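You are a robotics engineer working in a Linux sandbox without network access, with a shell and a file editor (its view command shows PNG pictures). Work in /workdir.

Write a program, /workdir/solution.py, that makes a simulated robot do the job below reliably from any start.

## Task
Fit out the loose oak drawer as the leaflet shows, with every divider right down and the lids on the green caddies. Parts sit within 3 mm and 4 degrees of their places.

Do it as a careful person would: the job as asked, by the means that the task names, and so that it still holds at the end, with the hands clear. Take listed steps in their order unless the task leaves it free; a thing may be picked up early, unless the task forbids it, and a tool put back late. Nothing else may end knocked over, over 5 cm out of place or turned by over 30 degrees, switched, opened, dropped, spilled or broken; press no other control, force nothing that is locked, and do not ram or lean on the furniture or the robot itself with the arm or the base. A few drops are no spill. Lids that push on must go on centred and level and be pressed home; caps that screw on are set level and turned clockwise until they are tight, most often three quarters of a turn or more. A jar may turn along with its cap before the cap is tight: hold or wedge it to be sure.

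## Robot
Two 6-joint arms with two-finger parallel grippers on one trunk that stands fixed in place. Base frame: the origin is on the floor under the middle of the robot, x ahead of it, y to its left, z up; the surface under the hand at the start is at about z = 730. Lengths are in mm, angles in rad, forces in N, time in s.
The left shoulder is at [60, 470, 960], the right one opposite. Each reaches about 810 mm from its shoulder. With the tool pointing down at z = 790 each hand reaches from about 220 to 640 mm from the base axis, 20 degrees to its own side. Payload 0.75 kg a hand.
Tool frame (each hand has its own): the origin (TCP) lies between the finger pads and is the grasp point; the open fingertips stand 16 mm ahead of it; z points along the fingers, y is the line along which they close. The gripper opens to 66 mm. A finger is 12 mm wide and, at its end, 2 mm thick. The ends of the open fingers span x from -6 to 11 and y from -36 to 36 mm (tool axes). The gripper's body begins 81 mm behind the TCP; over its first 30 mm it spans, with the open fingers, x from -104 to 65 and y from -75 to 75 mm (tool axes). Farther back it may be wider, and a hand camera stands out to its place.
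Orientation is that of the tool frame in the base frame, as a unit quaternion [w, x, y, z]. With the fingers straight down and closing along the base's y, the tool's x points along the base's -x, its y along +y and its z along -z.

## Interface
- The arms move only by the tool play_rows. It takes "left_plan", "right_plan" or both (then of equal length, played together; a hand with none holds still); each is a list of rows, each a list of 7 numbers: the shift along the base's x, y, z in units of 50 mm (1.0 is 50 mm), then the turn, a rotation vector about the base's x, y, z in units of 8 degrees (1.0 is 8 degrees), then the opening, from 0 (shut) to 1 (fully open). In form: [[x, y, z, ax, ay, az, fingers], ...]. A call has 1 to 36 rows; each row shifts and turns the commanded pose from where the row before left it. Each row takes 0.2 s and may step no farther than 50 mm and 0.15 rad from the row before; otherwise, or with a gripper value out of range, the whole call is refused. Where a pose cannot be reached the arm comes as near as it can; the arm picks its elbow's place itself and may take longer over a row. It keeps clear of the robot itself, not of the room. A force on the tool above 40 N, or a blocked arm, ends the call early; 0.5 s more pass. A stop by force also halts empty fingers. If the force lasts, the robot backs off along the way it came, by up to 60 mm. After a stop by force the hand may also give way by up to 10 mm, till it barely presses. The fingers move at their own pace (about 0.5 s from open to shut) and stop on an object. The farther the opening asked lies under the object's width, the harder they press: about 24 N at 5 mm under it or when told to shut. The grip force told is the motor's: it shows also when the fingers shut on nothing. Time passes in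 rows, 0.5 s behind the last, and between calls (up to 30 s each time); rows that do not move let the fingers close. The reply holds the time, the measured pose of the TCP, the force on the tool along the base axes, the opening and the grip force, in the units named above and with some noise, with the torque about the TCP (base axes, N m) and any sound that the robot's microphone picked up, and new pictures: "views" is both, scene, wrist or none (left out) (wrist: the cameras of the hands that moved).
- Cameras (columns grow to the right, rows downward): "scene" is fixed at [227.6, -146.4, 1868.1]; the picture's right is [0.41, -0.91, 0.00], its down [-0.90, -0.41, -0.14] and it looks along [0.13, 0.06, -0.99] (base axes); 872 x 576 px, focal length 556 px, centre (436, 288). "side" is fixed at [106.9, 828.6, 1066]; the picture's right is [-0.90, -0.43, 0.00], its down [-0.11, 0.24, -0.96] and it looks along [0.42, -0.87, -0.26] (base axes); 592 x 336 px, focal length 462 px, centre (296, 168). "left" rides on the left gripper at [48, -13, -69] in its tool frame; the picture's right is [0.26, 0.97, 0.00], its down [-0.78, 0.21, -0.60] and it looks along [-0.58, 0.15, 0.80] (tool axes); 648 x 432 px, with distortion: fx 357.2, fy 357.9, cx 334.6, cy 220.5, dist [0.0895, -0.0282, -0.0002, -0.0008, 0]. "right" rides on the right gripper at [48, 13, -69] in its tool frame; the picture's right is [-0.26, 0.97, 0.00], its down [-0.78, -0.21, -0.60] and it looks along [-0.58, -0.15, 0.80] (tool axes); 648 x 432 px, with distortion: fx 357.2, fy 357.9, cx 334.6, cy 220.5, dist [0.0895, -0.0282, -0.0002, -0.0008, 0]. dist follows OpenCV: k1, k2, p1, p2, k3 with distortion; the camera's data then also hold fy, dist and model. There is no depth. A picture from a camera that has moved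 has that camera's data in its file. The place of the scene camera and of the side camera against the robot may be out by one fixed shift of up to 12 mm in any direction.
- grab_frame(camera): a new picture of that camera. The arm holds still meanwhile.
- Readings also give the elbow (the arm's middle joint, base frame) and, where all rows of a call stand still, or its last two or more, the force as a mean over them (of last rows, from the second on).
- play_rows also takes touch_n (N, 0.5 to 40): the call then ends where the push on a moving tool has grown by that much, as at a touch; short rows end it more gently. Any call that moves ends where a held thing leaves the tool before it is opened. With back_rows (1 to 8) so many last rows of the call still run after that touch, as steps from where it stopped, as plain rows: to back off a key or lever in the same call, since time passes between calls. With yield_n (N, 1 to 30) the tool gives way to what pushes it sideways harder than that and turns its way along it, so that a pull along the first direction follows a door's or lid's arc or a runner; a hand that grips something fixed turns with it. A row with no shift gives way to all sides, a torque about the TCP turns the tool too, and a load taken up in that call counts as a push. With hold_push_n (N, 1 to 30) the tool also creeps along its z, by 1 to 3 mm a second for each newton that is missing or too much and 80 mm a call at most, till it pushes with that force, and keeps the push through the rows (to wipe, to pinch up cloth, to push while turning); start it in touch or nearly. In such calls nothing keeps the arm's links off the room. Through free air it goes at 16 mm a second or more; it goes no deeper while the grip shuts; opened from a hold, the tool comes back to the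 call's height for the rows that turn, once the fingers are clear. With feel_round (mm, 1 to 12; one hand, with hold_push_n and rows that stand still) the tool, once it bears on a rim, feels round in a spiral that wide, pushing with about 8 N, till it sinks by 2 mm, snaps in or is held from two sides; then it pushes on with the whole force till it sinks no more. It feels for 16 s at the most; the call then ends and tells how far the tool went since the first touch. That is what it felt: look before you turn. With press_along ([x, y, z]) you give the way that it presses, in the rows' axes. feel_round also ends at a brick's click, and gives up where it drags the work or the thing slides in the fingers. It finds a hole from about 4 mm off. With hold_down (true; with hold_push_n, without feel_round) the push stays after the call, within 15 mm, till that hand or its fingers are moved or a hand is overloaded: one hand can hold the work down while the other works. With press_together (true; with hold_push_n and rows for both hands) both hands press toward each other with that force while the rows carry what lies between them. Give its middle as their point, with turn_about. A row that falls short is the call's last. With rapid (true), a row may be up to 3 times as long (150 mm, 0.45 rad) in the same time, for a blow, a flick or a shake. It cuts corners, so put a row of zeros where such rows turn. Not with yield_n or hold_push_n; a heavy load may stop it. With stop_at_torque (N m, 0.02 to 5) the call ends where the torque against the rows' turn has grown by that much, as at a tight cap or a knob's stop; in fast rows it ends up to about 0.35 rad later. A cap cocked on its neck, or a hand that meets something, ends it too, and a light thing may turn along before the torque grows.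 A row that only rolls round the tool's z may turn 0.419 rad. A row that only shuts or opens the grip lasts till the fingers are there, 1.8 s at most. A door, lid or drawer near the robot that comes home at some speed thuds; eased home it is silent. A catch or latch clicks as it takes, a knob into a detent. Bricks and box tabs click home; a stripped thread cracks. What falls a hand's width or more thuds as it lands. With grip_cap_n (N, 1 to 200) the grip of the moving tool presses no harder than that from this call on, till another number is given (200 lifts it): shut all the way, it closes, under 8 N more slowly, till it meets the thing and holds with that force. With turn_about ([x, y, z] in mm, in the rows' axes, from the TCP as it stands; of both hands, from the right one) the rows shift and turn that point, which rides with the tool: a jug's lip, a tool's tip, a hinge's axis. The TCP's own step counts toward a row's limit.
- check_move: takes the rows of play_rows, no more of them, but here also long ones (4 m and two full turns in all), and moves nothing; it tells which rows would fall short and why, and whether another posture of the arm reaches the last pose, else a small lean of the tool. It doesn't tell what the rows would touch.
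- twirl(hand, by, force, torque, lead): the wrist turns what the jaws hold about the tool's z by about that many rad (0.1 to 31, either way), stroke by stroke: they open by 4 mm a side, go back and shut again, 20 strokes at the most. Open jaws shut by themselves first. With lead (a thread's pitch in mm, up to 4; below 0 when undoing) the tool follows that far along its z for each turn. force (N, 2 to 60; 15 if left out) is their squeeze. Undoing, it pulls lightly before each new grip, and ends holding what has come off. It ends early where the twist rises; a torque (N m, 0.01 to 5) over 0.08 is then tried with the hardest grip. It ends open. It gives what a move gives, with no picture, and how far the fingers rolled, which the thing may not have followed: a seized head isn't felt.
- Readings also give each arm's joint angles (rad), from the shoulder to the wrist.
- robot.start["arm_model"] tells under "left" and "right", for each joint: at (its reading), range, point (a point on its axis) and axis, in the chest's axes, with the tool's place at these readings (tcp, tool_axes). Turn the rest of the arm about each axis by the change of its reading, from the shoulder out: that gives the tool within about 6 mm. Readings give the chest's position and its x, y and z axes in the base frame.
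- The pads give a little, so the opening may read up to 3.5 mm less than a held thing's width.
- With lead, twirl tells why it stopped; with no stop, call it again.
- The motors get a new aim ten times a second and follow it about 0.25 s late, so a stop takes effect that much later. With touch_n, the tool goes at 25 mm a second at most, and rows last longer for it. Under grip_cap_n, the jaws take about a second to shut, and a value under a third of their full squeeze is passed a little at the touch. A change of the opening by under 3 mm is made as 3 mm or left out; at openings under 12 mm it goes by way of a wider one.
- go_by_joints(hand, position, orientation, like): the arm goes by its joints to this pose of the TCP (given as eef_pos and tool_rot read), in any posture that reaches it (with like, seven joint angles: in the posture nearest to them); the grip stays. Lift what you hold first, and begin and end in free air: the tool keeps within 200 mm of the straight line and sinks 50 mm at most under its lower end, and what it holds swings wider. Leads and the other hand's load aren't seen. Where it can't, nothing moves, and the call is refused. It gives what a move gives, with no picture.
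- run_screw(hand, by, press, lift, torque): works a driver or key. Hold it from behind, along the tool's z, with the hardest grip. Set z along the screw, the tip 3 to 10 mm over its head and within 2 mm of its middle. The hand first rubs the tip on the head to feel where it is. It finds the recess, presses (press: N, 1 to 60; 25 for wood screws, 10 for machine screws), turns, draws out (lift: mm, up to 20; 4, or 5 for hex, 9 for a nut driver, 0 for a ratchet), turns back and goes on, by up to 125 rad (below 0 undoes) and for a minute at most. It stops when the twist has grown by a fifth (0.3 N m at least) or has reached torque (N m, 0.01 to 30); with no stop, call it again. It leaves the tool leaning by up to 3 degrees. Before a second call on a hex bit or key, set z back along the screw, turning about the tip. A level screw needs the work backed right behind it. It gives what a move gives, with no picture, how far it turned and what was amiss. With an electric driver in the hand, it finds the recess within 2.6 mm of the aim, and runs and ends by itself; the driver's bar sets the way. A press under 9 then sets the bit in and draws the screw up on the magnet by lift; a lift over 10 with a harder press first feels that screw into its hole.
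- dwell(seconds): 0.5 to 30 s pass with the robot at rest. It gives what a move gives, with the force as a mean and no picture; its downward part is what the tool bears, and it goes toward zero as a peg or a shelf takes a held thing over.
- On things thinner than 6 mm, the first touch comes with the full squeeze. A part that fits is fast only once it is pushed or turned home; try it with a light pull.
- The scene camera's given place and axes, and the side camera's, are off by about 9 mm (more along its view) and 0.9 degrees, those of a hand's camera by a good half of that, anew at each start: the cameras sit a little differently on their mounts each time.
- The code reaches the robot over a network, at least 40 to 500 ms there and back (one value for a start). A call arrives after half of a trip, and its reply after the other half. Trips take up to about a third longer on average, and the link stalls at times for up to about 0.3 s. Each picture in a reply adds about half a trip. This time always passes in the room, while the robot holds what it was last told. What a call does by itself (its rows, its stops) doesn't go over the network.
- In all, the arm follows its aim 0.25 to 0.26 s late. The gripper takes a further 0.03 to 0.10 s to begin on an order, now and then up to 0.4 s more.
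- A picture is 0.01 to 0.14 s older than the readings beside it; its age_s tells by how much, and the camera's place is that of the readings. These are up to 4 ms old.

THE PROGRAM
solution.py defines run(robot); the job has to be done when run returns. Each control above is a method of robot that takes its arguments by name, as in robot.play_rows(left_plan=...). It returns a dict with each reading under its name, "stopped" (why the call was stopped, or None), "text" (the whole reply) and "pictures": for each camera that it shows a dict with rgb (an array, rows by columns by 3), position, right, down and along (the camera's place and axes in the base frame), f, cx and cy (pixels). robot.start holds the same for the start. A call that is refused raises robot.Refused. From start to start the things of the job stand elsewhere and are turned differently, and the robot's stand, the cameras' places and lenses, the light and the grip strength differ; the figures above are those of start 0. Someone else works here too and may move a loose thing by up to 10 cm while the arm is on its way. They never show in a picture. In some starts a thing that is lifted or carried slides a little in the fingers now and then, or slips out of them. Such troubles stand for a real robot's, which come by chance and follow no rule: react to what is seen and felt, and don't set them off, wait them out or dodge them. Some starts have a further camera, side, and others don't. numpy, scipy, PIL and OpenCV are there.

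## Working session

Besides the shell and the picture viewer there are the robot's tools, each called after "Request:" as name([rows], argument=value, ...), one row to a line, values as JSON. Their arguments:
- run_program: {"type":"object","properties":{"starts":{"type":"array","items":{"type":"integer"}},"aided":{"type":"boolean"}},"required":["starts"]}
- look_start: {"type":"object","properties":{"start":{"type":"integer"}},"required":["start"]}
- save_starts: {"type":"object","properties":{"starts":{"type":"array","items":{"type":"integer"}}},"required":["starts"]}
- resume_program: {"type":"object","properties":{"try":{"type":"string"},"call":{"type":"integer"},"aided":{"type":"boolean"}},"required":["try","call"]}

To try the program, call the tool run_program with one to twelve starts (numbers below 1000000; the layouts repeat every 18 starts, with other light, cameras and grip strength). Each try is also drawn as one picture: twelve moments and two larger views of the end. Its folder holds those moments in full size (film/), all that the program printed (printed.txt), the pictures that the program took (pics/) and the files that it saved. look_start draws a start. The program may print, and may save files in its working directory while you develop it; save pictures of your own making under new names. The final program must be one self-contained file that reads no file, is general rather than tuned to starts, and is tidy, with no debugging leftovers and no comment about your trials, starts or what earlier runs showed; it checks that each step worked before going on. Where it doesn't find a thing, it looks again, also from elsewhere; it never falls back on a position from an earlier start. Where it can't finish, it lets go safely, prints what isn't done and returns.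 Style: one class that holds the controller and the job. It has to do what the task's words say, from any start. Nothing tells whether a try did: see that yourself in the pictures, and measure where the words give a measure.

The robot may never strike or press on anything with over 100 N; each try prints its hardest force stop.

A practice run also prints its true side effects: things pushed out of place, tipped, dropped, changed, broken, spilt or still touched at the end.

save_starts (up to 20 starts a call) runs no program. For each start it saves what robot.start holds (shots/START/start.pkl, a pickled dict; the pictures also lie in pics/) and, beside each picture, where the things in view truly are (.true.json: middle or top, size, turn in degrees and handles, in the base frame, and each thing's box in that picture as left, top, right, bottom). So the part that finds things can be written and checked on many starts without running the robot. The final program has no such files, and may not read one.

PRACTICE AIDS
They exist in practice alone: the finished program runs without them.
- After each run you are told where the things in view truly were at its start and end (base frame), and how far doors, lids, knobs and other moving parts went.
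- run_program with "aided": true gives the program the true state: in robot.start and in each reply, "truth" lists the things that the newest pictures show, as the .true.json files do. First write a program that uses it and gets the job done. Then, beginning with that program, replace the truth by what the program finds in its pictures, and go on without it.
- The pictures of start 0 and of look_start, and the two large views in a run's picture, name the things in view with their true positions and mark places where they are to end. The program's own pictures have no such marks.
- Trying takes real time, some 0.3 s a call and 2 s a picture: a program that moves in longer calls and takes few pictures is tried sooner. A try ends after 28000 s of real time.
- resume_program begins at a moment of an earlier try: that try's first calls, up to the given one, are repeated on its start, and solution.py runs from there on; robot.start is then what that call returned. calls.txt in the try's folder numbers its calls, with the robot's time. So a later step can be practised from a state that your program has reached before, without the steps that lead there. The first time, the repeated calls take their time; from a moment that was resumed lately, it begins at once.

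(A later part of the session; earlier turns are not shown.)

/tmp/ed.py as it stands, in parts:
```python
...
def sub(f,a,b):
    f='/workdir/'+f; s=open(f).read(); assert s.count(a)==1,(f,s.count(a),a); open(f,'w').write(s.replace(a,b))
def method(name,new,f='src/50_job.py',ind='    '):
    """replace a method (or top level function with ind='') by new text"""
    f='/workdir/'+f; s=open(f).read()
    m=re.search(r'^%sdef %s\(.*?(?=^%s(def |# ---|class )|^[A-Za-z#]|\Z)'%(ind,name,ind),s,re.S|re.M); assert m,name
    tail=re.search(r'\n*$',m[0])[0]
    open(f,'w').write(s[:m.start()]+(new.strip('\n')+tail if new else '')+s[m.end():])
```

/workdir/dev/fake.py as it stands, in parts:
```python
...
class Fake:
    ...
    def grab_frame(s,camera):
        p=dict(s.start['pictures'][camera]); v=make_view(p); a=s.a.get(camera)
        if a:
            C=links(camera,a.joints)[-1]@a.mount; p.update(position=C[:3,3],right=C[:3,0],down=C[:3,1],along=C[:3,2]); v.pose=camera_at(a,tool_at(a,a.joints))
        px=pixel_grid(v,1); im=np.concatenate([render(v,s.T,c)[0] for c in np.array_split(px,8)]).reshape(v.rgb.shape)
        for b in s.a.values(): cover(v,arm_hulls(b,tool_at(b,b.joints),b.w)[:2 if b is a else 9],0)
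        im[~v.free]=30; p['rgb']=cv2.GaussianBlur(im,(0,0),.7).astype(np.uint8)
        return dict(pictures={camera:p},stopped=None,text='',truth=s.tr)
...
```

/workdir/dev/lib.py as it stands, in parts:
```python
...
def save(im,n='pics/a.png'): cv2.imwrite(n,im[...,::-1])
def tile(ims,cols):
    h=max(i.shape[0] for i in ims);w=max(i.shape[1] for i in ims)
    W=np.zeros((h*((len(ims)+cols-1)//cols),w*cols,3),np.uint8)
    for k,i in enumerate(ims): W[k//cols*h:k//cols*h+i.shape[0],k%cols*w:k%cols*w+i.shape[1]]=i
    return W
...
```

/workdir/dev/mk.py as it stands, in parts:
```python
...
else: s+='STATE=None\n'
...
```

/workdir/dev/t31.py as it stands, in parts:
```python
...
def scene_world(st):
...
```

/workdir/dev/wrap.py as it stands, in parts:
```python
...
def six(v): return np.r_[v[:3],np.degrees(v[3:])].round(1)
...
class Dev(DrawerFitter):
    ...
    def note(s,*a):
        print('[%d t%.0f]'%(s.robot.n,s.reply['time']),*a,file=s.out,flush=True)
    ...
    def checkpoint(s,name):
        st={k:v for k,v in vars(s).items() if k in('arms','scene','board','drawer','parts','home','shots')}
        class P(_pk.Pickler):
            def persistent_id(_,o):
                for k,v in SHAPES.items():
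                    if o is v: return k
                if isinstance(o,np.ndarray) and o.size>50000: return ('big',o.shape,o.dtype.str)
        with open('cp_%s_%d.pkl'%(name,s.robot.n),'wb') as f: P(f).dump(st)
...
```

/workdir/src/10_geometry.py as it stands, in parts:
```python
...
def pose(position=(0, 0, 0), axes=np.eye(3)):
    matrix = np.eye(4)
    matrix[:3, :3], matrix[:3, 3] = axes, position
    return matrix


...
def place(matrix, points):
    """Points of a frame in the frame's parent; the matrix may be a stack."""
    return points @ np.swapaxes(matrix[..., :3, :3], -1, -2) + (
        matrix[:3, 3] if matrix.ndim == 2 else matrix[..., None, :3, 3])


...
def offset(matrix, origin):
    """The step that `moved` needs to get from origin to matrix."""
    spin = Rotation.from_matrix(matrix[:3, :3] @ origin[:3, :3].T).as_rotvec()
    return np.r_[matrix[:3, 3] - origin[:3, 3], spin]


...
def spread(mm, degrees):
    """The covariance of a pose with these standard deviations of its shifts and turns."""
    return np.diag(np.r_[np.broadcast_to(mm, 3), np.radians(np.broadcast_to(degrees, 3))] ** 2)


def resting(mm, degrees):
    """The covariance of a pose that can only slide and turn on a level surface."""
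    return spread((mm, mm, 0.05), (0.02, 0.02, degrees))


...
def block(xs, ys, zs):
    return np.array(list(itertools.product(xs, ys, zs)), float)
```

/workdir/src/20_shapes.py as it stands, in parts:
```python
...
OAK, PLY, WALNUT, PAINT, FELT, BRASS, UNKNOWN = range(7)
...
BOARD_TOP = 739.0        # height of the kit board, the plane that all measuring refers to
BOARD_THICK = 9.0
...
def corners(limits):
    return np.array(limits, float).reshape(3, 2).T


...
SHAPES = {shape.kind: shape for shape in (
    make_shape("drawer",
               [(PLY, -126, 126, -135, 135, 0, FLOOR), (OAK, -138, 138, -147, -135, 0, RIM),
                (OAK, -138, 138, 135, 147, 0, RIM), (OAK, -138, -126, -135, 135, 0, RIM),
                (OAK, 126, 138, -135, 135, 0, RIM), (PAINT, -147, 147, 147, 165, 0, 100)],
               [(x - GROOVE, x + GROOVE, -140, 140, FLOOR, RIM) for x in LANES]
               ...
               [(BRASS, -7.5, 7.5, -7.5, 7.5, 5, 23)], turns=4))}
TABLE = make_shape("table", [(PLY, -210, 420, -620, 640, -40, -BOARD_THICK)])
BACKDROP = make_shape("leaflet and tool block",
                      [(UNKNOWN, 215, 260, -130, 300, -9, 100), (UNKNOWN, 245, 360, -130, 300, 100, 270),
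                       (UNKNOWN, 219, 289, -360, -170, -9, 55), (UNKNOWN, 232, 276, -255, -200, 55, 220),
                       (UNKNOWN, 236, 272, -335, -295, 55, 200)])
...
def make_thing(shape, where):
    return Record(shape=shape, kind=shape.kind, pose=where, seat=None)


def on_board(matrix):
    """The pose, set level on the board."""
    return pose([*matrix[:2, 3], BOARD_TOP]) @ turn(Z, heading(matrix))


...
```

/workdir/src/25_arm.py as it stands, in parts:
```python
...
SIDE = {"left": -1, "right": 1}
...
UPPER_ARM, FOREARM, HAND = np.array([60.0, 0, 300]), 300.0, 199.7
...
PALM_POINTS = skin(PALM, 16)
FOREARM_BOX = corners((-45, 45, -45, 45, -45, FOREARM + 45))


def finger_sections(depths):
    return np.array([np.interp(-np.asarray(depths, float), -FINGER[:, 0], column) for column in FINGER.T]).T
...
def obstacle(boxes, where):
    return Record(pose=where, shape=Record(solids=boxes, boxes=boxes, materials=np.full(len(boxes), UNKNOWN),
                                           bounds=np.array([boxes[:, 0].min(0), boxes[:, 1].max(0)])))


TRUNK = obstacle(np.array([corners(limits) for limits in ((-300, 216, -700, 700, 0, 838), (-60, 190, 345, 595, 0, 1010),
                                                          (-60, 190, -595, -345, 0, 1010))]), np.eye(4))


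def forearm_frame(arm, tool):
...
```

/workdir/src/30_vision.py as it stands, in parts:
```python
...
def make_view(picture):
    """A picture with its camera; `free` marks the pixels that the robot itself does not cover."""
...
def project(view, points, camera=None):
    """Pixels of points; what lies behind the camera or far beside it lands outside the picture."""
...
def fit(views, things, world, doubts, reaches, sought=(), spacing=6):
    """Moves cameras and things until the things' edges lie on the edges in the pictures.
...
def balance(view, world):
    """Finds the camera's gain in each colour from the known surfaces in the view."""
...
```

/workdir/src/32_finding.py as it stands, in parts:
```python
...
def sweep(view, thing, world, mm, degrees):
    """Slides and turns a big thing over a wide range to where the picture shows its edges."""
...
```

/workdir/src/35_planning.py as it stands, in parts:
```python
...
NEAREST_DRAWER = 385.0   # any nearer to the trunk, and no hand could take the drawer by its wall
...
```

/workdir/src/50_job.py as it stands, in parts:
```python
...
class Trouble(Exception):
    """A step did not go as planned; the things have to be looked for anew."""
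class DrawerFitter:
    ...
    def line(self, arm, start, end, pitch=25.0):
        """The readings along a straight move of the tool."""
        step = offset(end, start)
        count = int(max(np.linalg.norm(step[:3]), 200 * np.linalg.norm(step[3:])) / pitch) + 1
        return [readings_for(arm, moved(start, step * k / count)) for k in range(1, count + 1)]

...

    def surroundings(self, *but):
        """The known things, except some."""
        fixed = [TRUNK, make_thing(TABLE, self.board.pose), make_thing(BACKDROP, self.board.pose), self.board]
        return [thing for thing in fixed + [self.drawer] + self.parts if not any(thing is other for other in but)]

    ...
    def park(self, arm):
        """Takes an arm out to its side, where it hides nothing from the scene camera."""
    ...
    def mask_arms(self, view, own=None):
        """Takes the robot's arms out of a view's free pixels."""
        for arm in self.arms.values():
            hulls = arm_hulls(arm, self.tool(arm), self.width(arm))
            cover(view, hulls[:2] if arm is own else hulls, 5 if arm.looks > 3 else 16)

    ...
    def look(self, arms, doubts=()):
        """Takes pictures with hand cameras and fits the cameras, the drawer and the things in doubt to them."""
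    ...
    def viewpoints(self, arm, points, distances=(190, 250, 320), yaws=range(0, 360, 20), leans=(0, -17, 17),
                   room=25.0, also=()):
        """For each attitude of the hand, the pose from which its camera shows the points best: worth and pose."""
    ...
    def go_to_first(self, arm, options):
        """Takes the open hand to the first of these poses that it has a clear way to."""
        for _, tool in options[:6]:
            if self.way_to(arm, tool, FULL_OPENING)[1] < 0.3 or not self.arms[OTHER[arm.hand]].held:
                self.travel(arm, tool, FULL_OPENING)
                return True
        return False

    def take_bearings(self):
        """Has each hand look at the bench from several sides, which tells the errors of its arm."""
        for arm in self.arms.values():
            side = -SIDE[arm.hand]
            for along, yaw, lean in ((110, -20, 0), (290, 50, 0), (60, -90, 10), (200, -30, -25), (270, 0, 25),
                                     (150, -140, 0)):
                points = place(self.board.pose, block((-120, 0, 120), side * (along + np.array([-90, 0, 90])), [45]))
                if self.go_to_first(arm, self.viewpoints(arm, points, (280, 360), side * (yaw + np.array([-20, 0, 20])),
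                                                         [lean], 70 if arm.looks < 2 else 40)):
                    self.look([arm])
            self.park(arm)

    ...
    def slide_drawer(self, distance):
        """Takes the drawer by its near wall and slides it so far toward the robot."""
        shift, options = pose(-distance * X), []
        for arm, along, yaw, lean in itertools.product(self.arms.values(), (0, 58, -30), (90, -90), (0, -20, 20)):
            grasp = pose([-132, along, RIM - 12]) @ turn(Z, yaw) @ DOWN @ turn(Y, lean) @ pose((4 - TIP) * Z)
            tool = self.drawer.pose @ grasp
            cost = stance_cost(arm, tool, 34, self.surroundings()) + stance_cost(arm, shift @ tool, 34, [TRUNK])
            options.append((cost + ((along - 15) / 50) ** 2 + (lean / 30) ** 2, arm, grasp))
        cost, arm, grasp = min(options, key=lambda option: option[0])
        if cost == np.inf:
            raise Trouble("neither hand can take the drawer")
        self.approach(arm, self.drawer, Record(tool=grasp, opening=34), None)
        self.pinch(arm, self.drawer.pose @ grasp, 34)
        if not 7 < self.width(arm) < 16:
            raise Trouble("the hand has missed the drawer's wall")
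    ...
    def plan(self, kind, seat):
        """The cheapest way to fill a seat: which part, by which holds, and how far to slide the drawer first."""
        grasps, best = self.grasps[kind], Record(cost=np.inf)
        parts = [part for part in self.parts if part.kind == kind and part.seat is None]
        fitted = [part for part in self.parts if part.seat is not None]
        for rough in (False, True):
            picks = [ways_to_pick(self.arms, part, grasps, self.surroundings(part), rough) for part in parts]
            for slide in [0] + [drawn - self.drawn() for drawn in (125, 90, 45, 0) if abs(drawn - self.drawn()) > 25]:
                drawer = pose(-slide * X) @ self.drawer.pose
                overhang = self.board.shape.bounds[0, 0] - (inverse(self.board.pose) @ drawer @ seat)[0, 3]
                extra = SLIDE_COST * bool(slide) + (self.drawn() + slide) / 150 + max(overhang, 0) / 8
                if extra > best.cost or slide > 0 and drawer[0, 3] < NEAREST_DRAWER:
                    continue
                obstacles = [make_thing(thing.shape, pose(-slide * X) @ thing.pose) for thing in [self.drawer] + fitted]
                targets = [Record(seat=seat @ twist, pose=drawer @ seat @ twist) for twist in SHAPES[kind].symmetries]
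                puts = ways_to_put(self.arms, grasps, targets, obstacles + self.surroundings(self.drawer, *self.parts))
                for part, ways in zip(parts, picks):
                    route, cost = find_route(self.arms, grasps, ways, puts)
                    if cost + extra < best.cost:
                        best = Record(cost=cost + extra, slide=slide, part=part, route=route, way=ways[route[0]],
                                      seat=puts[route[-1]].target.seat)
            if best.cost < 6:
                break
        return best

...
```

```bash
cd /workdir; cat dev/t31.py; cat dev/lib.py; cat dev/mk.py; cat dev/replay.py; cat dev/ed.py; ls runs | tail -8; ls cases; df -h . | tail -1
```

```text
# scene-only detection on the saved starts
exec(open('dev/lib.py').read())
import time
def judge(found,T,dz=0):
    out=[]
    for f in found:
        same=[t for t in T if t.shape.bounds.tolist()==f.shape.bounds.tolist() and t.shape.materials[0]==f.shape.materials[0]]
        t=min(same,key=lambda t:np.linalg.norm(t.pose[:3,3]-f.pose[:3,3])); e=np.linalg.norm(t.pose[:3,3]-f.pose[:3,3])
        tl=np.degrees(np.arccos(min(1,abs(f.pose[2,2])))); ya=(heading(f.pose)-heading(t.pose)); p=90 if 'div' not in f.kind else 180; ya=(ya+p/2)%p-p/2
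        ok=e<6 and abs(ya)<7 and abs(tl-min(t.tilt,180-t.tilt))<10
        out.append('%.1f'%(f.support/f.shown) if ok else '<%s e%.0f y%.0f t%.0f/%d q%.1f/%d>'%(f.kind[:7],e,ya,tl,t.tilt,f.support/f.shown,f.shown))
    return ' '.join(out)
def scene_world(st):
    v=make_view(st['pictures']['scene'])
    for h in SIDE:
        P=toolread(st,h); cover(v,arm_hulls(make_arm(h,P,np.eye(4)),P,66),14)
    b=make_thing(SHAPES['board'],pose([500,-40,BOARD_TOP])); tb=make_thing(TABLE,b.pose)
    sweep(v,b,[b,tb],140,10); tb.pose=b.pose
    d=make_thing(SHAPES['drawer'],b.pose); world=[make_thing(BACKDROP,b.pose),tb,b,d]
    sweep(v,d,world,130,14); balance(v,world)
    fit([v],[b,d],world,[(v,spread(10,1)),(d,resting(8,3))],(7,6,4,3,2,1.5,1.5)); d.pose=on_board(d.pose); balance(v,world)
    return v,world
KINDS=['lane divider']*3+['long divider']+['green caddy']*2+['walnut caddy']*2+['lid']*2+['short divider']*2
if len(sys.argv)>1 and sys.argv[1].isdigit():
  ims=[]
  for s in map(int,sys.argv[1:]):
    t0=time.time(); st=pickle.load(open(f'shots/{s}/start.pkl','rb')); v,world=scene_world(st); b,d=world[2:]
    T=truth(s); M=b.pose@inverse([t for t in T if t.kind=='board'][0].pose)
    for t in T: t.pose=M@t.pose
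    t1=time.time(); ev=[make_evidence(v,world)]; rnd=np.random.default_rng(0); found=[]
    for k in KINDS:
        f=hunt(SHAPES[k],ev,ground_of(world,b),rnd)
        if f is not None: found.append(f)
        if f is not None and f.support>.8*f.shown: world.append(f); explain(ev[0],[f])
    print(s,'%.2f %.2f'%(b.agree,d.agree),six(offset(d.pose,[t for t in T if t.kind=='drawer'][0].pose))[[0,1,5]],'%.0f+%.0fs'%(t1-t0,time.time()-t1),judge(found,T))
    ims.append(draw(v,[b,d]+found,world,1.5)[50:750,200:1250]); v.gradients={}
  save(tile(ims[:2],1))
import os; os.environ["OMP_NUM_THREADS"]=os.environ["OPENBLAS_NUM_THREADS"]="1"
import glob,pickle,json,sys
for f in sorted(glob.glob('/workdir/src/*.py')): exec(compile(open(f).read(),f,'exec'))
np.set_printoptions(linewidth=200,suppress=True,precision=2)
def pics(run,tag=None):
    out=[]
    for e in pickle.load(open(f'runs/{run}/log.pkl','rb')):
        if (tag is None or e['tag']==tag) and e['rep'].get('pictures'):
            for c,p in e['rep']['pictures'].items(): out.append((c,p,e))
    return out
def save(im,n='pics/a.png'): cv2.imwrite(n,im[...,::-1])
def tile(ims,cols):
    h=max(i.shape[0] for i in ims);w=max(i.shape[1] for i in ims)
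    W=np.zeros((h*((len(ims)+cols-1)//cols),w*cols,3),np.uint8)
    for k,i in enumerate(ims): W[k//cols*h:k//cols*h+i.shape[0],k%cols*w:k%cols*w+i.shape[1]]=i
    return W
def draw(view,things,world,scale=1.5,label=''):
    im=view.rgb.copy(); im[~view.free]=im[~view.free]//2+[40,0,40]
    im=cv2.resize(im,None,fx=scale,fy=scale,interpolation=cv2.INTER_CUBIC)
    for t in things:
        s=edge_samples(view,t,world,4)
        for u in (project(view,place(t.pose,s.points))+.5)*scale-.5: cv2.circle(im,tuple((u*16).round().astype(int)),12,(0,0,255),-1,cv2.LINE_AA,4)
    cv2.putText(im,label,(4,14),0,.5,(255,255,0))
    return im
NAMES={'lane divider':'lane divider','one-slot divider':'one-slot divider','long walnut divider':'long divider','short walnut divider':'short divider','painted caddy':'green caddy','walnut caddy':'walnut caddy','caddy lid':'lid','loose oak drawer':'drawer','drawer kit board':'board'}
def from_truth(T):
    out=[]
    for x in T:
        if x['name'] not in NAMES: continue
        k=NAMES[x['name']]; P=pose(x['centre'])@turn(Z,x['yaw'])
        if k=='drawer': P=P@turn(Z,180)@pose([0,-23.5,-50])
        if k=='board': P=P@turn(Z,90)@pose([0,0,-2])
        if k=='lid': P=P@pose([0,0,-7.5])
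        t=make_thing(SHAPES[k],P); t.tilt=x['tilt']; out.append(t)
    return out
def truth(s): return from_truth(json.load(open(f'shots/{s}/pics/000_scene.true.json'))['things'])
def toolread(rep,h):
    w,x,y,z=rep[h+'_tool_rot']; return pose(rep[h+'_eef_pos'],Rotation.from_quat([x,y,z,w]).as_matrix())
def plot(series,w=600,h=300,title=''):
    im=np.full((h,w,3),255,np.uint8); allx=np.concatenate([s[0] for s in series]); ally=np.concatenate([s[1] for s in series])
    x0,x1,y0,y1=allx.min(),allx.max()+1e-9,ally.min(),ally.max()+1e-9
    cols=[(200,0,0),(0,130,0),(0,0,220),(200,130,0),(150,0,150),(0,150,150),(0,0,0)]
    for k,(x,y) in enumerate(series):
        p=np.c_[40+(np.array(x)-x0)/(x1-x0)*(w-50),h-20-(np.array(y)-y0)/(y1-y0)*(h-40)].astype(np.int32)
        cv2.polylines(im,[p],False,cols[k%7],1,cv2.LINE_AA)
        for u in p: cv2.circle(im,tuple(u),2,cols[k%7],-1)
    if y0<0<y1: y=int(h-20+y0/(y1-y0)*(h-40)); cv2.line(im,(40,y),(w,y),(180,180,180))
    for t,u in (('%.1f'%y1,(0,25)),('%.1f'%y0,(0,h-20)),('%.1f'%x0,(40,h-4)),('%.1f'%x1,(w-50,h-4)),(title,(100,14))): cv2.putText(im,t,u,0,.42,(0,0,0))
    return im
def six(v): return np.r_[v[:3],np.degrees(v[3:])].round(1)
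def load_case(c):
    W=[]
    for w in c['world']: t=make_thing(SHAPES[w['kind']],w['pose'].copy()); t.seat=w['seat']; W.append(t)
    V=[]
    for v in c['views']:
        r=Record(**v); r.rgb=cv2.imdecode(v['png'],1); r.free=cv2.imdecode(v['free'],0)>0; r.image=cv2.GaussianBlur(r.rgb.astype(np.float32),(0,0),.6); r.gradients={}; V.append(r)
    return W,V,[make_thing(TABLE,W[0].pose),make_thing(BACKDROP,W[0].pose)]+W
# usage: mk.py experiment [checkpoint.pkl]
import sys,glob,zlib,base64,re
s=''.join(open(f).read() for f in sorted(glob.glob('/workdir/src/*.py')))
s=s.split('\n\ndef run(robot)')[0]
s+=open('/workdir/dev/wrap.py').read()
if len(sys.argv)>2:
    s+='STATE=%r\nCALL0=%s\n'%(base64.b64encode(zlib.compress(open(sys.argv[2],'rb').read())).decode(),re.findall(r'_(\d+)\.pkl',sys.argv[2])[0])
else: s+='STATE=None\n'
s+=open('/workdir/dev/%s.py'%sys.argv[1]).read()
open('/workdir/solution.py','w').write(s); compile(s,'solution.py','exec')
# replay.py RUN : re-runs the run's program on its recorded replies, and dumps each look as a test case (cases/RUN.pkl)
import os; os.environ["OMP_NUM_THREADS"]=os.environ["OPENBLAS_NUM_THREADS"]="1"
import sys,os,pickle,copy
R='/workdir/runs/'+sys.argv[1]
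exec(compile(open(R+'/solution.py').read(),'solution.py','exec'))
start,calls=pickle.load(open(R+'/calls.pkl','rb'))
class Rep:
    class Refused(Exception): pass
    def __init__(s): s.start=start; s.k=0
    def __getattr__(s,name):
        def f(**kw):
            n,k,r=calls[s.k]; s.k+=1; assert n==name and set(k)==set(kw),(s.k,n,name)
            r=dict(r)
            if r.get('pictures'): r['pictures']={c:{**p,'rgb':cv2.imdecode(p['rgb'],1)} for c,p in r['pictures'].items()}
            return r
        return f
cases=[]; _hv=Dev.hand_views; _lk=Dev.look
def pack(t): return dict(kind=t.kind,pose=t.pose.copy(),seat=getattr(t,'seat',None))
def hv(s,arms):
    vs=_hv(s,arms); W=[s.board,s.drawer]+s.parts
    cases.append(dict(call=s.robot.n,truth=s.reply.get('truth'),world=[pack(t) for t in W],doubts=[([i for i,w in enumerate(W) if w is t][0],d) for t,d in s._d],
        held={h:(s.tool(a),[i for i,w in enumerate(W) if w is a.held][0]) for h,a in s.arms.items() if a.held},
        views=[dict({k:x for k,x in vars(v).items() if k not in('arm','rgb','image','free','gradients')},hand=v.arm.hand,png=cv2.imencode('.png',v.rgb)[1],free=cv2.imencode('.png',v.free.astype(np.uint8))[1]) for v in vs]))
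    return vs
def lk(s,arms,doubts=(),**kw): s._d=list(doubts); return _lk(s,arms,doubts,**kw)
Dev.hand_views=hv; Dev.look=lk
if len(sys.argv)>2: exec(open(sys.argv[2]).read())
os.makedirs('/workdir/cases',exist_ok=True); os.makedirs('/tmp/rp'+sys.argv[1],exist_ok=True); os.chdir('/tmp/rp'+sys.argv[1]); run(Rep())
pickle.dump(cases,open('/workdir/cases/%s.pkl'%sys.argv[1],'wb')); print(len(cases))
import re
def sub(f,a,b):
    f='/workdir/'+f; s=open(f).read(); assert s.count(a)==1,(f,s.count(a),a); open(f,'w').write(s.replace(a,b))
def method(name,new,f='src/50_job.py',ind='    '):
    """replace a method (or top level function with ind='') by new text"""
    f='/workdir/'+f; s=open(f).read()
    m=re.search(r'^%sdef %s\(.*?(?=^%s(def |# ---|class )|^[A-Za-z#]|\Z)'%(ind,name,ind),s,re.S|re.M); assert m,name
    tail=re.search(r'\n*$',m[0])[0]
    open(f,'w').write(s[:m.start()]+(new.strip('\n')+tail if new else '')+s[m.end():])
019_start2
019_start5
020_start0
020_start1
021_start0
021_start3
021_start6
021_start7
015_start0.pkl
015_start17.pkl
019_start0.pkl
019_start12.pkl
019_start5.pkl
021_start0.pkl
021_start6.pkl
021_start7.pkl
/dev/vda        252G  3.9G   78G   5% /
```

```bash
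cd /workdir; cat > dev/t32.py <<'E'
# rectified scene pictures in board coordinates at table height
sys_argv=__import__('sys').argv; A=list(map(int,sys_argv[1:])); del sys_argv[1:]
exec(open('dev/t31.py').read())
ims=[]
for s in A:
    st=pickle.load(open(f'shots/{s}/start.pkl','rb')); v,world=scene_world(st); b=world[2]
    xs=np.arange(700,-400,-2.);ys=np.arange(900,-900,-2.)
    P=block(xs,ys,[-9]); uv=project(v,place(b.pose,P)).reshape(len(xs),len(ys),2).astype(np.float32)
    im=cv2.remap(v.rgb,uv,None,cv2.INTER_CUBIC)
    for x in range(-400,701,100): cv2.line(im,(0,(700-x)//2),(8,(700-x)//2),(255,0,0)); cv2.putText(im,str(x),(10,(700-x)//2),0,.35,(255,0,0))
    for y in range(-800,801,100): cv2.line(im,((900-y)//2,0),((900-y)//2,8),(255,0,0)); cv2.putText(im,str(y),((900-y)//2-10,20),0,.35,(255,0,0))
    ims.append(im); v.gradients={}
save(tile(ims,2))
E
timeout 300 python3 dev/t32.py 0 13 4 17
```

```text
(no output)
```

View /workdir/pics/a.png

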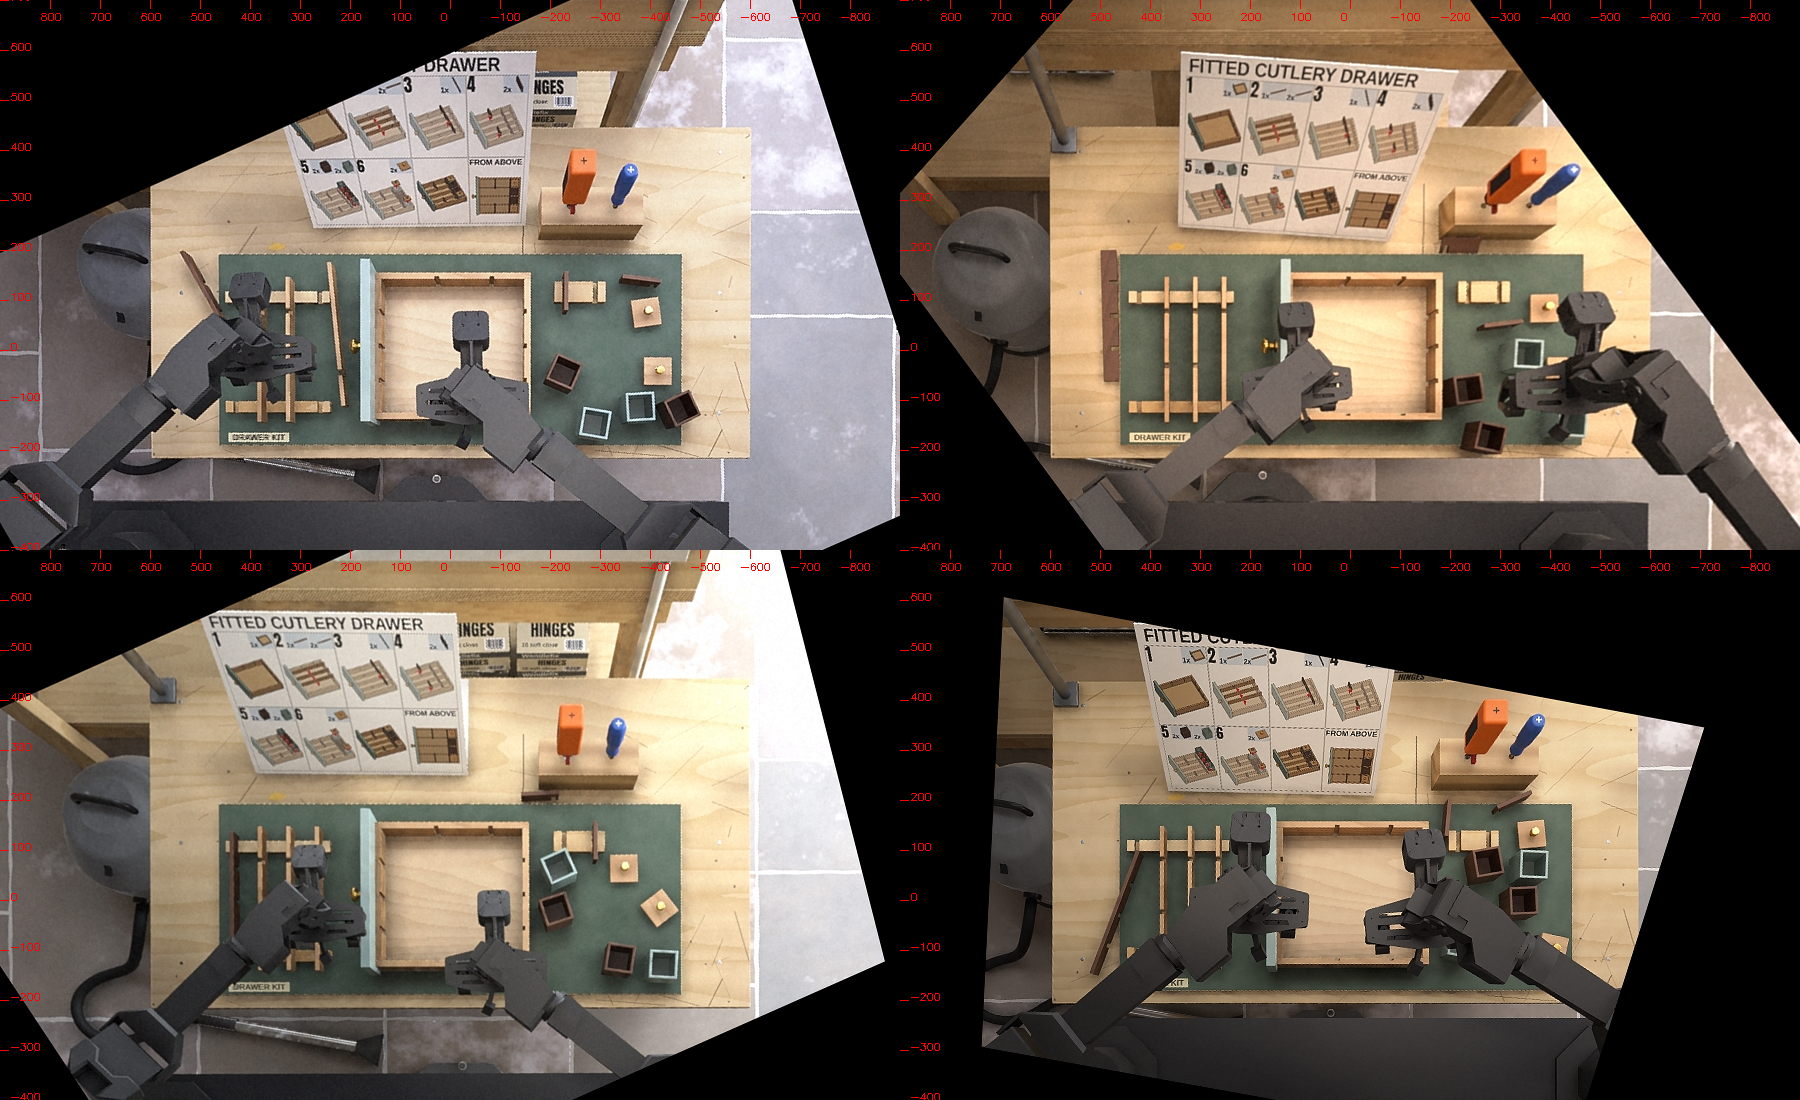

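```bash
cd /workdir; python3 - <<'E'
import json,numpy as np
for s in range(18):
    T=json.load(open(f'shots/{s}/pics/000_scene.true.json'))['things']; b=[t for t in T if 'board' in t['name']][0]
    if s==0: print(sorted({t['name'] for t in T}))
    print(s,[(t['name'][:9],(np.array(t['centre'])-b['centre']).round().tolist(),round(t['yaw']))+((t['size'],) if s==0 else ()) for t in T if not any(k in t['name'] for k in('divider','caddy','board'))])
E
```

```text
['caddy lid', 'drawer kit board', 'lane divider', 'long walnut divider', 'loose oak drawer', 'one-slot divider', 'painted caddy', 'short walnut divider', 'walnut caddy']
0 [('loose oak', [-5.0, 15.0, 48.0], 180, [294.0, 341.0, 100.0])]Traceback (most recent call last):
  File "<stdin>", line 5, in <module>
KeyError: 'yaw'
```

```bash
cd /workdir; cat > /tmp/e.py <<'E'
exec(open('/workdir/dev/ed.py').read())
sub('src/20_shapes.py','(PLY, -210, 420, -620, 640, -40, -BOARD_THICK)','(PLY, -212, 435, -594, 594, -40, -BOARD_THICK)')
sub('src/20_shapes.py','[(UNKNOWN, 215, 260, -130, 300, -9, 100), (UNKNOWN, 245, 360, -130, 300, 100, 270),','[(UNKNOWN, 215, 260, -160, 410, -9, 100), (UNKNOWN, 245, 360, -160, 410, 100, 270),')
sub('src/25_arm.py','''TRUNK = obstacle(np.array([corners(limits) for limits in ((-300, 216, -700, 700, 0, 838), (-60, 190, 345, 595, 0, 1010),
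                                                          (-60, 190, -595, -345, 0, 1010))]), np.eye(4))

''','')
sub('src/25_arm.py','''FOREARM_BOX = corners((-45, 45, -45, 45, -45, FOREARM + 45))
''','''FOREARM_BOX = corners((-45, 45, -45, 45, -45, FOREARM + 45))
TRUNK = np.array([corners(limits) for limits in ((-300, 216, -700, 700, 0, 838), (-60, 190, 345, 595, 0, 1010),
                                                 (-60, 190, -595, -345, 0, 1010))])
''')
sub('src/50_job.py','''    def surroundings(self, *but):
        """The known things, except some."""
        fixed = [TRUNK, make_thing''','''    def trunk(self):
        return obstacle(TRUNK, pose(np.mean([arm.errors[6:9] for arm in self.arms.values()], axis=0)))

    def surroundings(self, *but):
        """The known things, except some."""
        fixed = [self.trunk(), make_thing''')
sub('src/50_job.py','34, [TRUNK])','34, [self.trunk()])')
sub('src/50_job.py','slide > 0 and drawer[0, 3] < NEAREST_DRAWER','slide > 0 and drawer[0, 3] - self.trunk().pose[0, 3] < NEAREST_DRAWER')
method('take_bearings','''
    def scene_view(self):
        """A new view of the fixed camera, with both arms out of its way."""
        for arm in self.arms.values():
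            self.park(arm)
        view = make_view(self.robot.grab_frame(camera="scene")["pictures"]["scene"])
        view.pose = view.pose if self.scene is None else self.scene
        self.mask_arms(view)
        return view

    def find_bench(self):
        """Finds the board and the drawer. The board as the fixed camera sees it sets the frame for all else."""
        view = self.scene_view()
        board = make_thing(SHAPES["board"], pose([480, 0, BOARD_TOP]))
        sweep(view, board, [board, make_thing(TABLE, board.pose)], 190, 10)
        drawer = make_thing(SHAPES["drawer"], board.pose)
        world = [make_thing(TABLE, board.pose), make_thing(BACKDROP, board.pose), board, drawer]
        sweep(view, drawer, world, 130, 14)
        balance(view, world)
        fit([view], [board, drawer], world, [(view, spread(10, 1)), (drawer, resting(8, 3))], (7, 6, 4, 3, 2, 1.5, 1.5))
        if min(board.agree, drawer.agree) < 0.5:
            raise Trouble("the board and the drawer are not in sight")
        drawer.pose = self.home = on_board(drawer.pose)
        self.scene, self.board, self.drawer = view.pose, board, drawer

    def take_bearings(self):
        """Has each hand look at the bench from several sides, which tells the errors of its arm; gives the views."""
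        views = []
        for arm in self.arms.values():
            side = -SIDE[arm.hand]
            for along, yaw, lean in ((110, -20, 0), (290, 50, 0), (60, -90, 10), (200, -30, -25), (370, 0, 25),
                                     (150, -140, 0), (380, -60, -10)):
                points = place(self.board.pose, block((-120, 0, 120), side * (along + np.array([-90, 0, 90])), [45]))
                if self.go_to_first(arm, self.viewpoints(arm, points, (280, 360), side * (yaw + np.array([-20, 0, 20])),
                                                         [lean], 70 if arm.looks < 2 else 40)):
                    views += self.look([arm])
            self.park(arm)
        return views
''')
E
python3 /tmp/e.py
cat > dev/x9.py <<'E'
def pack_view(v): return dict({k:x for k,x in vars(v).items() if k not in('arm','rgb','image','free','gradients')},png=cv2.imencode('.png',v.rgb)[1],free=cv2.imencode('.png',v.free.astype(np.uint8))[1])
def main(d):
    d.find_bench(); d.note('bench',d.board.agree,d.drawer.agree,six(offset(d.board.pose,np.eye(4))))
    views=d.take_bearings(); sc=d.scene_view()
    for a in d.arms.values(): d.note(a.hand,a.looks,np.degrees(a.errors[:6]),a.errors[6:12])
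    _pk.dump(dict(views=[pack_view(v) for v in [sc]+views],board=d.board.pose,drawer=d.drawer.pose,truth=d.robot.start['truth']),open('survey.pkl','wb'))
    d.checkpoint('bearings')
E
python3 dev/mk.py x9; grep -n "TRUNK" dev/*.py | head; sed -n 1,40p dev/fake.py | cut -c1-200
```

```text
import os; os.environ["OMP_NUM_THREADS"]=os.environ["OPENBLAS_NUM_THREADS"]="1"
# kinematic stand-in (no contacts) to catch plain bugs offline: python3 dev/fake.py LAYOUT
import sys,os,pickle,json
exec(compile(open('/workdir/solution.py').read(),'solution.py','exec'))
class Fake:
    class Refused(Exception): pass
    def __init__(s,n):
        s.start=pickle.load(open(f'/workdir/shots/{n}/start.pkl','rb')); s.tr=json.load(open(f'/workdir/shots/{n}/pics/000_scene.true.json'))['things']
        s.start['truth']=s.tr; s.T=from_truth(s.tr); s.t=0; s.a={}; s.rng=np.random.default_rng(n)
        s.T.append(make_thing(TABLE,[t for t in s.T if t.kind=='board'][0].pose))
        for h in SIDE:
            w,*xyz=s.start[h+'_tool_rot']; T=pose(s.start[h+'_eef_pos'],Rotation.from_quat([*xyz,w]).as_matrix())
            a=make_arm(h,T,inverse(T)@make_view(s.start['pictures'][h]).pose); a.cmd=T; a.w=66.; a.errors=s.rng.normal(size=15)*np.r_[[.015]*6,[3]*6,[.005]*3]; s.a[h]=a
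    def reply(s):
        r=dict(time=s.t,stopped=None,text='')
        for h,a in s.a.items():
            T=links(h,a.joints)[-1]; x,y,z,w=Rotation.from_matrix(T[:3,:3]).as_quat()
            r.update({h+'_eef_pos':T[:3,3].round(1),h+'_tool_rot':np.round([w,x,y,z],3),h+'_gripper_width':a.w,h+'_wrist_force':np.zeros(3),h+'_grasp_force':0})
        return r
    def play_rows(s,**kw):
        for h,a in s.a.items():
            rows=kw.get(h+'_plan',[]); assert len(rows)<=36
            for r in rows:
                assert np.linalg.norm(r[:3])<=1 and np.linalg.norm(r[3:6])*8<=8.59 and 0<=r[6]<=1,r
                a.cmd=moved(a.cmd,np.array(r[:6])*np.repeat([50,np.radians(8)],3)); q=joints_for(h,a.cmd); s.t+=.2
                assert np.abs(links(h,q)[-1]-a.cmd).max()<.1,'unreachable'
                a.joints=np.clip(a.joints,q-a.play,q+a.play); T=tool_at(a,a.joints); w=r[6]*66
                if a.held and w>a.w+1:
                    o=s.a[OTHER[h]]
                    if o.held is a.held: o.grip=inverse(tool_at(o,o.joints))@a.held.pose
                    a.held=None
                if not a.held:
                    a.w=w
                    for t in s.T if w<1 else []:
                        if t.kind in('board','table'): continue
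                        if clearance(place(T,block([2],np.linspace(-25,25,26),[13])),[t])==0:
                            P=place(inverse(T)@t.pose,skin(t.shape.solids,3)); P=P[(abs(P[:,0]-2)<5)&(abs(P[:,2]-11)<5)&(abs(P[:,1])<35),1]
                            a.held=t; a.grip=pose(-Y*(P.max()+P.min())/2)@inverse(T)@t.pose; a.w=np.ptp(P)-1; break
                if a.held and s.a[OTHER[h]].held is not a.held:
                    old=a.held.pose; a.held.pose=T@a.grip
```

Request:
run_program(starts=[18,22,31,35], aided=true)

```text
start 18: the program ran to its end; ended at 94 s after 32 calls; force stops 0; side effects: none; picture: runs/022_start18/film.png
truly, at the start (base frame, mm): lane divider middle [467.0, 275.0, 759.0], turned 0.0 degrees; one-slot divider middle [498.0, 128.0, 755.0], turned -174.0 degrees; lane divider middle [467.0, 220.0, 759.0], turned 0.0 degrees; long walnut divider middle [545.0, 362.0, 755.0], turned -150.0 degrees; short walnut divider middle [580.0, -315.0, 759.0], turned 0.0 degrees; short walnut divider middle [605.0, -461.0, 755.0], turned -97.0 degrees; painted caddy middle [355.0, -452.0, 768.0], turned -87.0 degrees; walnut caddy middle [352.0, -531.0, 768.0], turned 116.0 degrees; walnut caddy middle [421.0, -309.0, 768.0], turned 156.0 degrees; painted caddy middle [324.0, -367.0, 768.0], turned -99.0 degrees; caddy lid middle [430.0, -498.0, 754.0], turned -90.0 degrees; caddy lid middle [545.0, -475.0, 754.0], turned -82.0 degrees; loose oak drawer middle [470.0, -75.0, 789.0], turned 180.0 degrees; drawer kit board middle [475.0, -90.0, 741.0], turned -90.0 degrees
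truly, at the end (base frame, mm): lane divider middle [467.0, 275.0, 759.0], turned 0.0 degrees; one-slot divider middle [498.0, 128.0, 755.0], turned -174.0 degrees; lane divider middle [467.0, 220.0, 759.0], turned 0.0 degrees; long walnut divider middle [545.0, 362.0, 755.0], turned -150.0 degrees; short walnut divider middle [580.0, -315.0, 759.0], turned 0.0 degrees; short walnut divider middle [605.0, -461.0, 755.0], turned -97.0 degrees; painted caddy middle [355.0, -452.0, 768.0], turned -87.0 degrees; walnut caddy middle [352.0, -531.0, 768.0], turned 116.0 degrees; walnut caddy middle [421.0, -309.0, 768.0], turned 156.0 degrees; painted caddy middle [324.0, -367.0, 768.0], turned -99.0 degrees; caddy lid middle [430.0, -498.0, 754.0], turned -90.0 degrees; caddy lid middle [545.0, -475.0, 754.0], turned -82.0 degrees
truly, parts that move: way bar (green end pushed in: it drives in; red: o slides from -5 (shut) to 5 (open) mm: 5 at the start, 5 to 5 on the way, 5 at the end

start 22: the program ran to its end; ended at 82 s after 30 calls; force stops 0; side effects: none; picture: runs/022_start22/film.png
truly, at the start (base frame, mm): lane divider middle [517.0, 325.0, 759.0], turned 0.0 degrees; one-slot divider middle [517.0, 215.0, 759.0], turned 0.0 degrees; lane divider middle [517.0, 270.0, 759.0], turned 0.0 degrees; long walnut divider middle [517.0, 380.0, 759.0], turned 0.0 degrees; short walnut divider middle [727.0, -218.0, 746.0], turned -87.0 degrees; short walnut divider middle [630.0, -325.0, 759.0], turned 0.0 degrees; painted caddy middle [573.0, -252.0, 768.0], turned 114.0 degrees; walnut caddy middle [397.0, -369.0, 768.0], turned 81.0 degrees; walnut caddy middle [491.0, -247.0, 768.0], turned -162.0 degrees; painted caddy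 middle [385.0, -452.0, 768.0], turned -3.0 degrees; caddy lid middle [504.0, -453.0, 754.0], turned 37.0 degrees; caddy lid middle [582.0, -383.0, 754.0], turned 91.0 degrees; loose oak drawer middle [520.0, -25.0, 789.0], turned 180.0 degrees; drawer kit board middle [525.0, -40.0, 741.0], turned -90.0 degrees
truly, at the end (base frame, mm): lane divider middle [517.0, 325.0, 759.0], turned 0.0 degrees; one-slot divider middle [517.0, 215.0, 759.0], turned 0.0 degrees; lane divider middle [517.0, 270.0, 759.0], turned 0.0 degrees; long walnut divider middle [517.0, 380.0, 759.0], turned 0.0 degrees; short walnut divider middle [727.0, -218.0, 746.0], turned -87.0 degrees; short walnut divider middle [630.0, -325.0, 759.0], turned 0.0 degrees; painted caddy middle [573.0, -252.0, 768.0], turned 114.0 degrees; walnut caddy middle [397.0, -369.0, 768.0], turned 81.0 degrees; walnut caddy middle [491.0, -247.0, 768.0], turned -162.0 degrees; painted caddy middle [385.0, -452.0, 768.0], turned -3.0 degrees; caddy lid middle [504.0, -453.0, 754.0], turned 37.0 degrees; caddy lid middle [582.0, -383.0, 754.0], turned 91.0 degrees
truly, parts that move: way bar (green end pushed in: it drives in; red: o slides from -5 (shut) to 5 (open) mm: 5 at the start, 5 to 5 on the way, 5 at the end; electric cross screwdriver shaft turns from 0 (shut) to 360 (open) degrees: 0 at the start, 0 to 0 on the way, 0 at the end

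start 31: the program ran to its end; ended at 86 s after 32 calls; force stops 0; side effects: none; picture: runs/022_start31/film.png
truly, at the start (base frame, mm): lane divider middle [467.0, 275.0, 759.0], turned 0.0 degrees; one-slot divider middle [467.0, 165.0, 759.0], turned 0.0 degrees; lane divider middle [467.0, 220.0, 759.0], turned 0.0 degrees; long walnut divider middle [543.0, 389.0, 734.0], turned 1.0 degrees; short walnut divider middle [680.0, -303.0, 741.0], turned 90.0 degrees; short walnut divider middle [519.0, -374.0, 755.0], turned -83.0 degrees; painted caddy middle [326.0, -491.0, 768.0], turned -94.0 degrees; walnut caddy middle [298.0, -337.0, 768.0], turned 168.0 degrees; walnut caddy middle [389.0, -295.0, 768.0], turned 8.0 degrees; painted caddy middle [455.0, -407.0, 768.0], turned -93.0 degrees; caddy lid middle [430.0, -498.0, 754.0], turned -90.0 degrees; caddy lid middle [553.0, -464.0, 754.0], turned 91.0 degrees; loose oak drawer middle [470.0, -75.0, 789.0], turned 180.0 degrees; drawer kit board middle [475.0, -90.0, 741.0], turned -90.0 degrees
truly, at the end (base frame, mm): lane divider middle [467.0, 275.0, 759.0], turned 0.0 degrees; one-slot divider middle [467.0, 165.0, 759.0], turned 0.0 degrees; lane divider middle [467.0, 220.0, 759.0], turned 0.0 degrees; long walnut divider middle [543.0, 389.0, 734.0], turned 1.0 degrees; short walnut divider middle [680.0, -303.0, 741.0], turned 90.0 degrees; short walnut divider middle [519.0, -374.0, 755.0], turned -83.0 degrees; painted caddy middle [326.0, -491.0, 768.0], turned -94.0 degrees; walnut caddy middle [298.0, -337.0, 768.0], turned 168.0 degrees; walnut caddy middle [389.0, -295.0, 768.0], turned 8.0 degrees; painted caddy middle [455.0, -407.0, 768.0], turned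 -93.0 degrees; caddy lid middle [430.0, -498.0, 754.0], turned -90.0 degrees; caddy lid middle [553.0, -464.0, 754.0], turned 91.0 degrees
truly, parts that move: way bar (green end pushed in: it drives in; red: o slides from -5 (shut) to 5 (open) mm: 5 at the start, 5 to 5 on the way, 5 at the end; electric cross screwdriver shaft turns from 0 (shut) to 360 (open) degrees: 0 at the start, 0 to 0 on the way, 0 at the end

start 35: the program ran to its end; ended at 103 s after 34 calls; force stops 0; side effects: none; picture: runs/022_start35/film.png
truly, at the start (base frame, mm): lane divider middle [418.0, 375.0, 759.0], turned 0.0 degrees; one-slot divider middle [418.0, 265.0, 759.0], turned 0.0 degrees; lane divider middle [418.0, 320.0, 759.0], turned 0.0 degrees; long walnut divider middle [388.0, 469.0, 755.0], turned 159.0 degrees; short walnut divider middle [575.0, -189.0, 755.0], turned 175.0 degrees; short walnut divider middle [610.0, -320.0, 755.0], turned 114.0 degrees; painted caddy middle [322.0, -210.0, 768.0], turned -11.0 degrees; walnut caddy middle [404.0, -327.0, 768.0], turned -88.0 degrees; walnut caddy middle [479.0, -259.0, 768.0], turned 100.0 degrees; painted caddy middle [474.0, -347.0, 768.0], turned -92.0 degrees; caddy lid middle [318.0, -404.0, 754.0], turned -103.0 degrees; caddy lid middle [548.0, -362.0, 754.0], turned -85.0 degrees; loose oak drawer middle [420.0, 25.0, 789.0], turned 180.0 degrees; drawer kit board middle [425.0, 10.0, 741.0], turned -90.0 degrees; drawer leaflet middle [734.0, 159.0, 863.0], turned -91.0 degrees
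truly, at the end (base frame, mm): lane divider middle [418.0, 375.0, 759.0], turned 0.0 degrees; one-slot divider middle [418.0, 265.0, 759.0], turned 0.0 degrees; lane divider middle [418.0, 320.0, 759.0], turned 0.0 degrees; long walnut divider middle [388.0, 469.0, 755.0], turned 159.0 degrees; short walnut divider middle [575.0, -189.0, 755.0], turned 175.0 degrees; short walnut divider middle [610.0, -320.0, 755.0], turned 114.0 degrees; painted caddy middle [322.0, -210.0, 768.0], turned -11.0 degrees; walnut caddy middle [404.0, -327.0, 768.0], turned -88.0 degrees; walnut caddy middle [479.0, -259.0, 768.0], turned 100.0 degrees; painted caddy middle [474.0, -347.0, 768.0], turned -92.0 degrees; caddy lid middle [318.0, -404.0, 754.0], turned -103.0 degrees; caddy lid middle [548.0, -362.0, 754.0], turned -85.0 degrees
truly, parts that move: way bar (green end pushed in: it drives in; red: o slides from -5 (shut) to 5 (open) mm: 5 at the start, 5 to 5 on the way, 5 at the end; electric cross screwdriver shaft turns from 0 (shut) to 360 (open) degrees: 0 at the start, 0 to 0 on the way, 0 at the end
```

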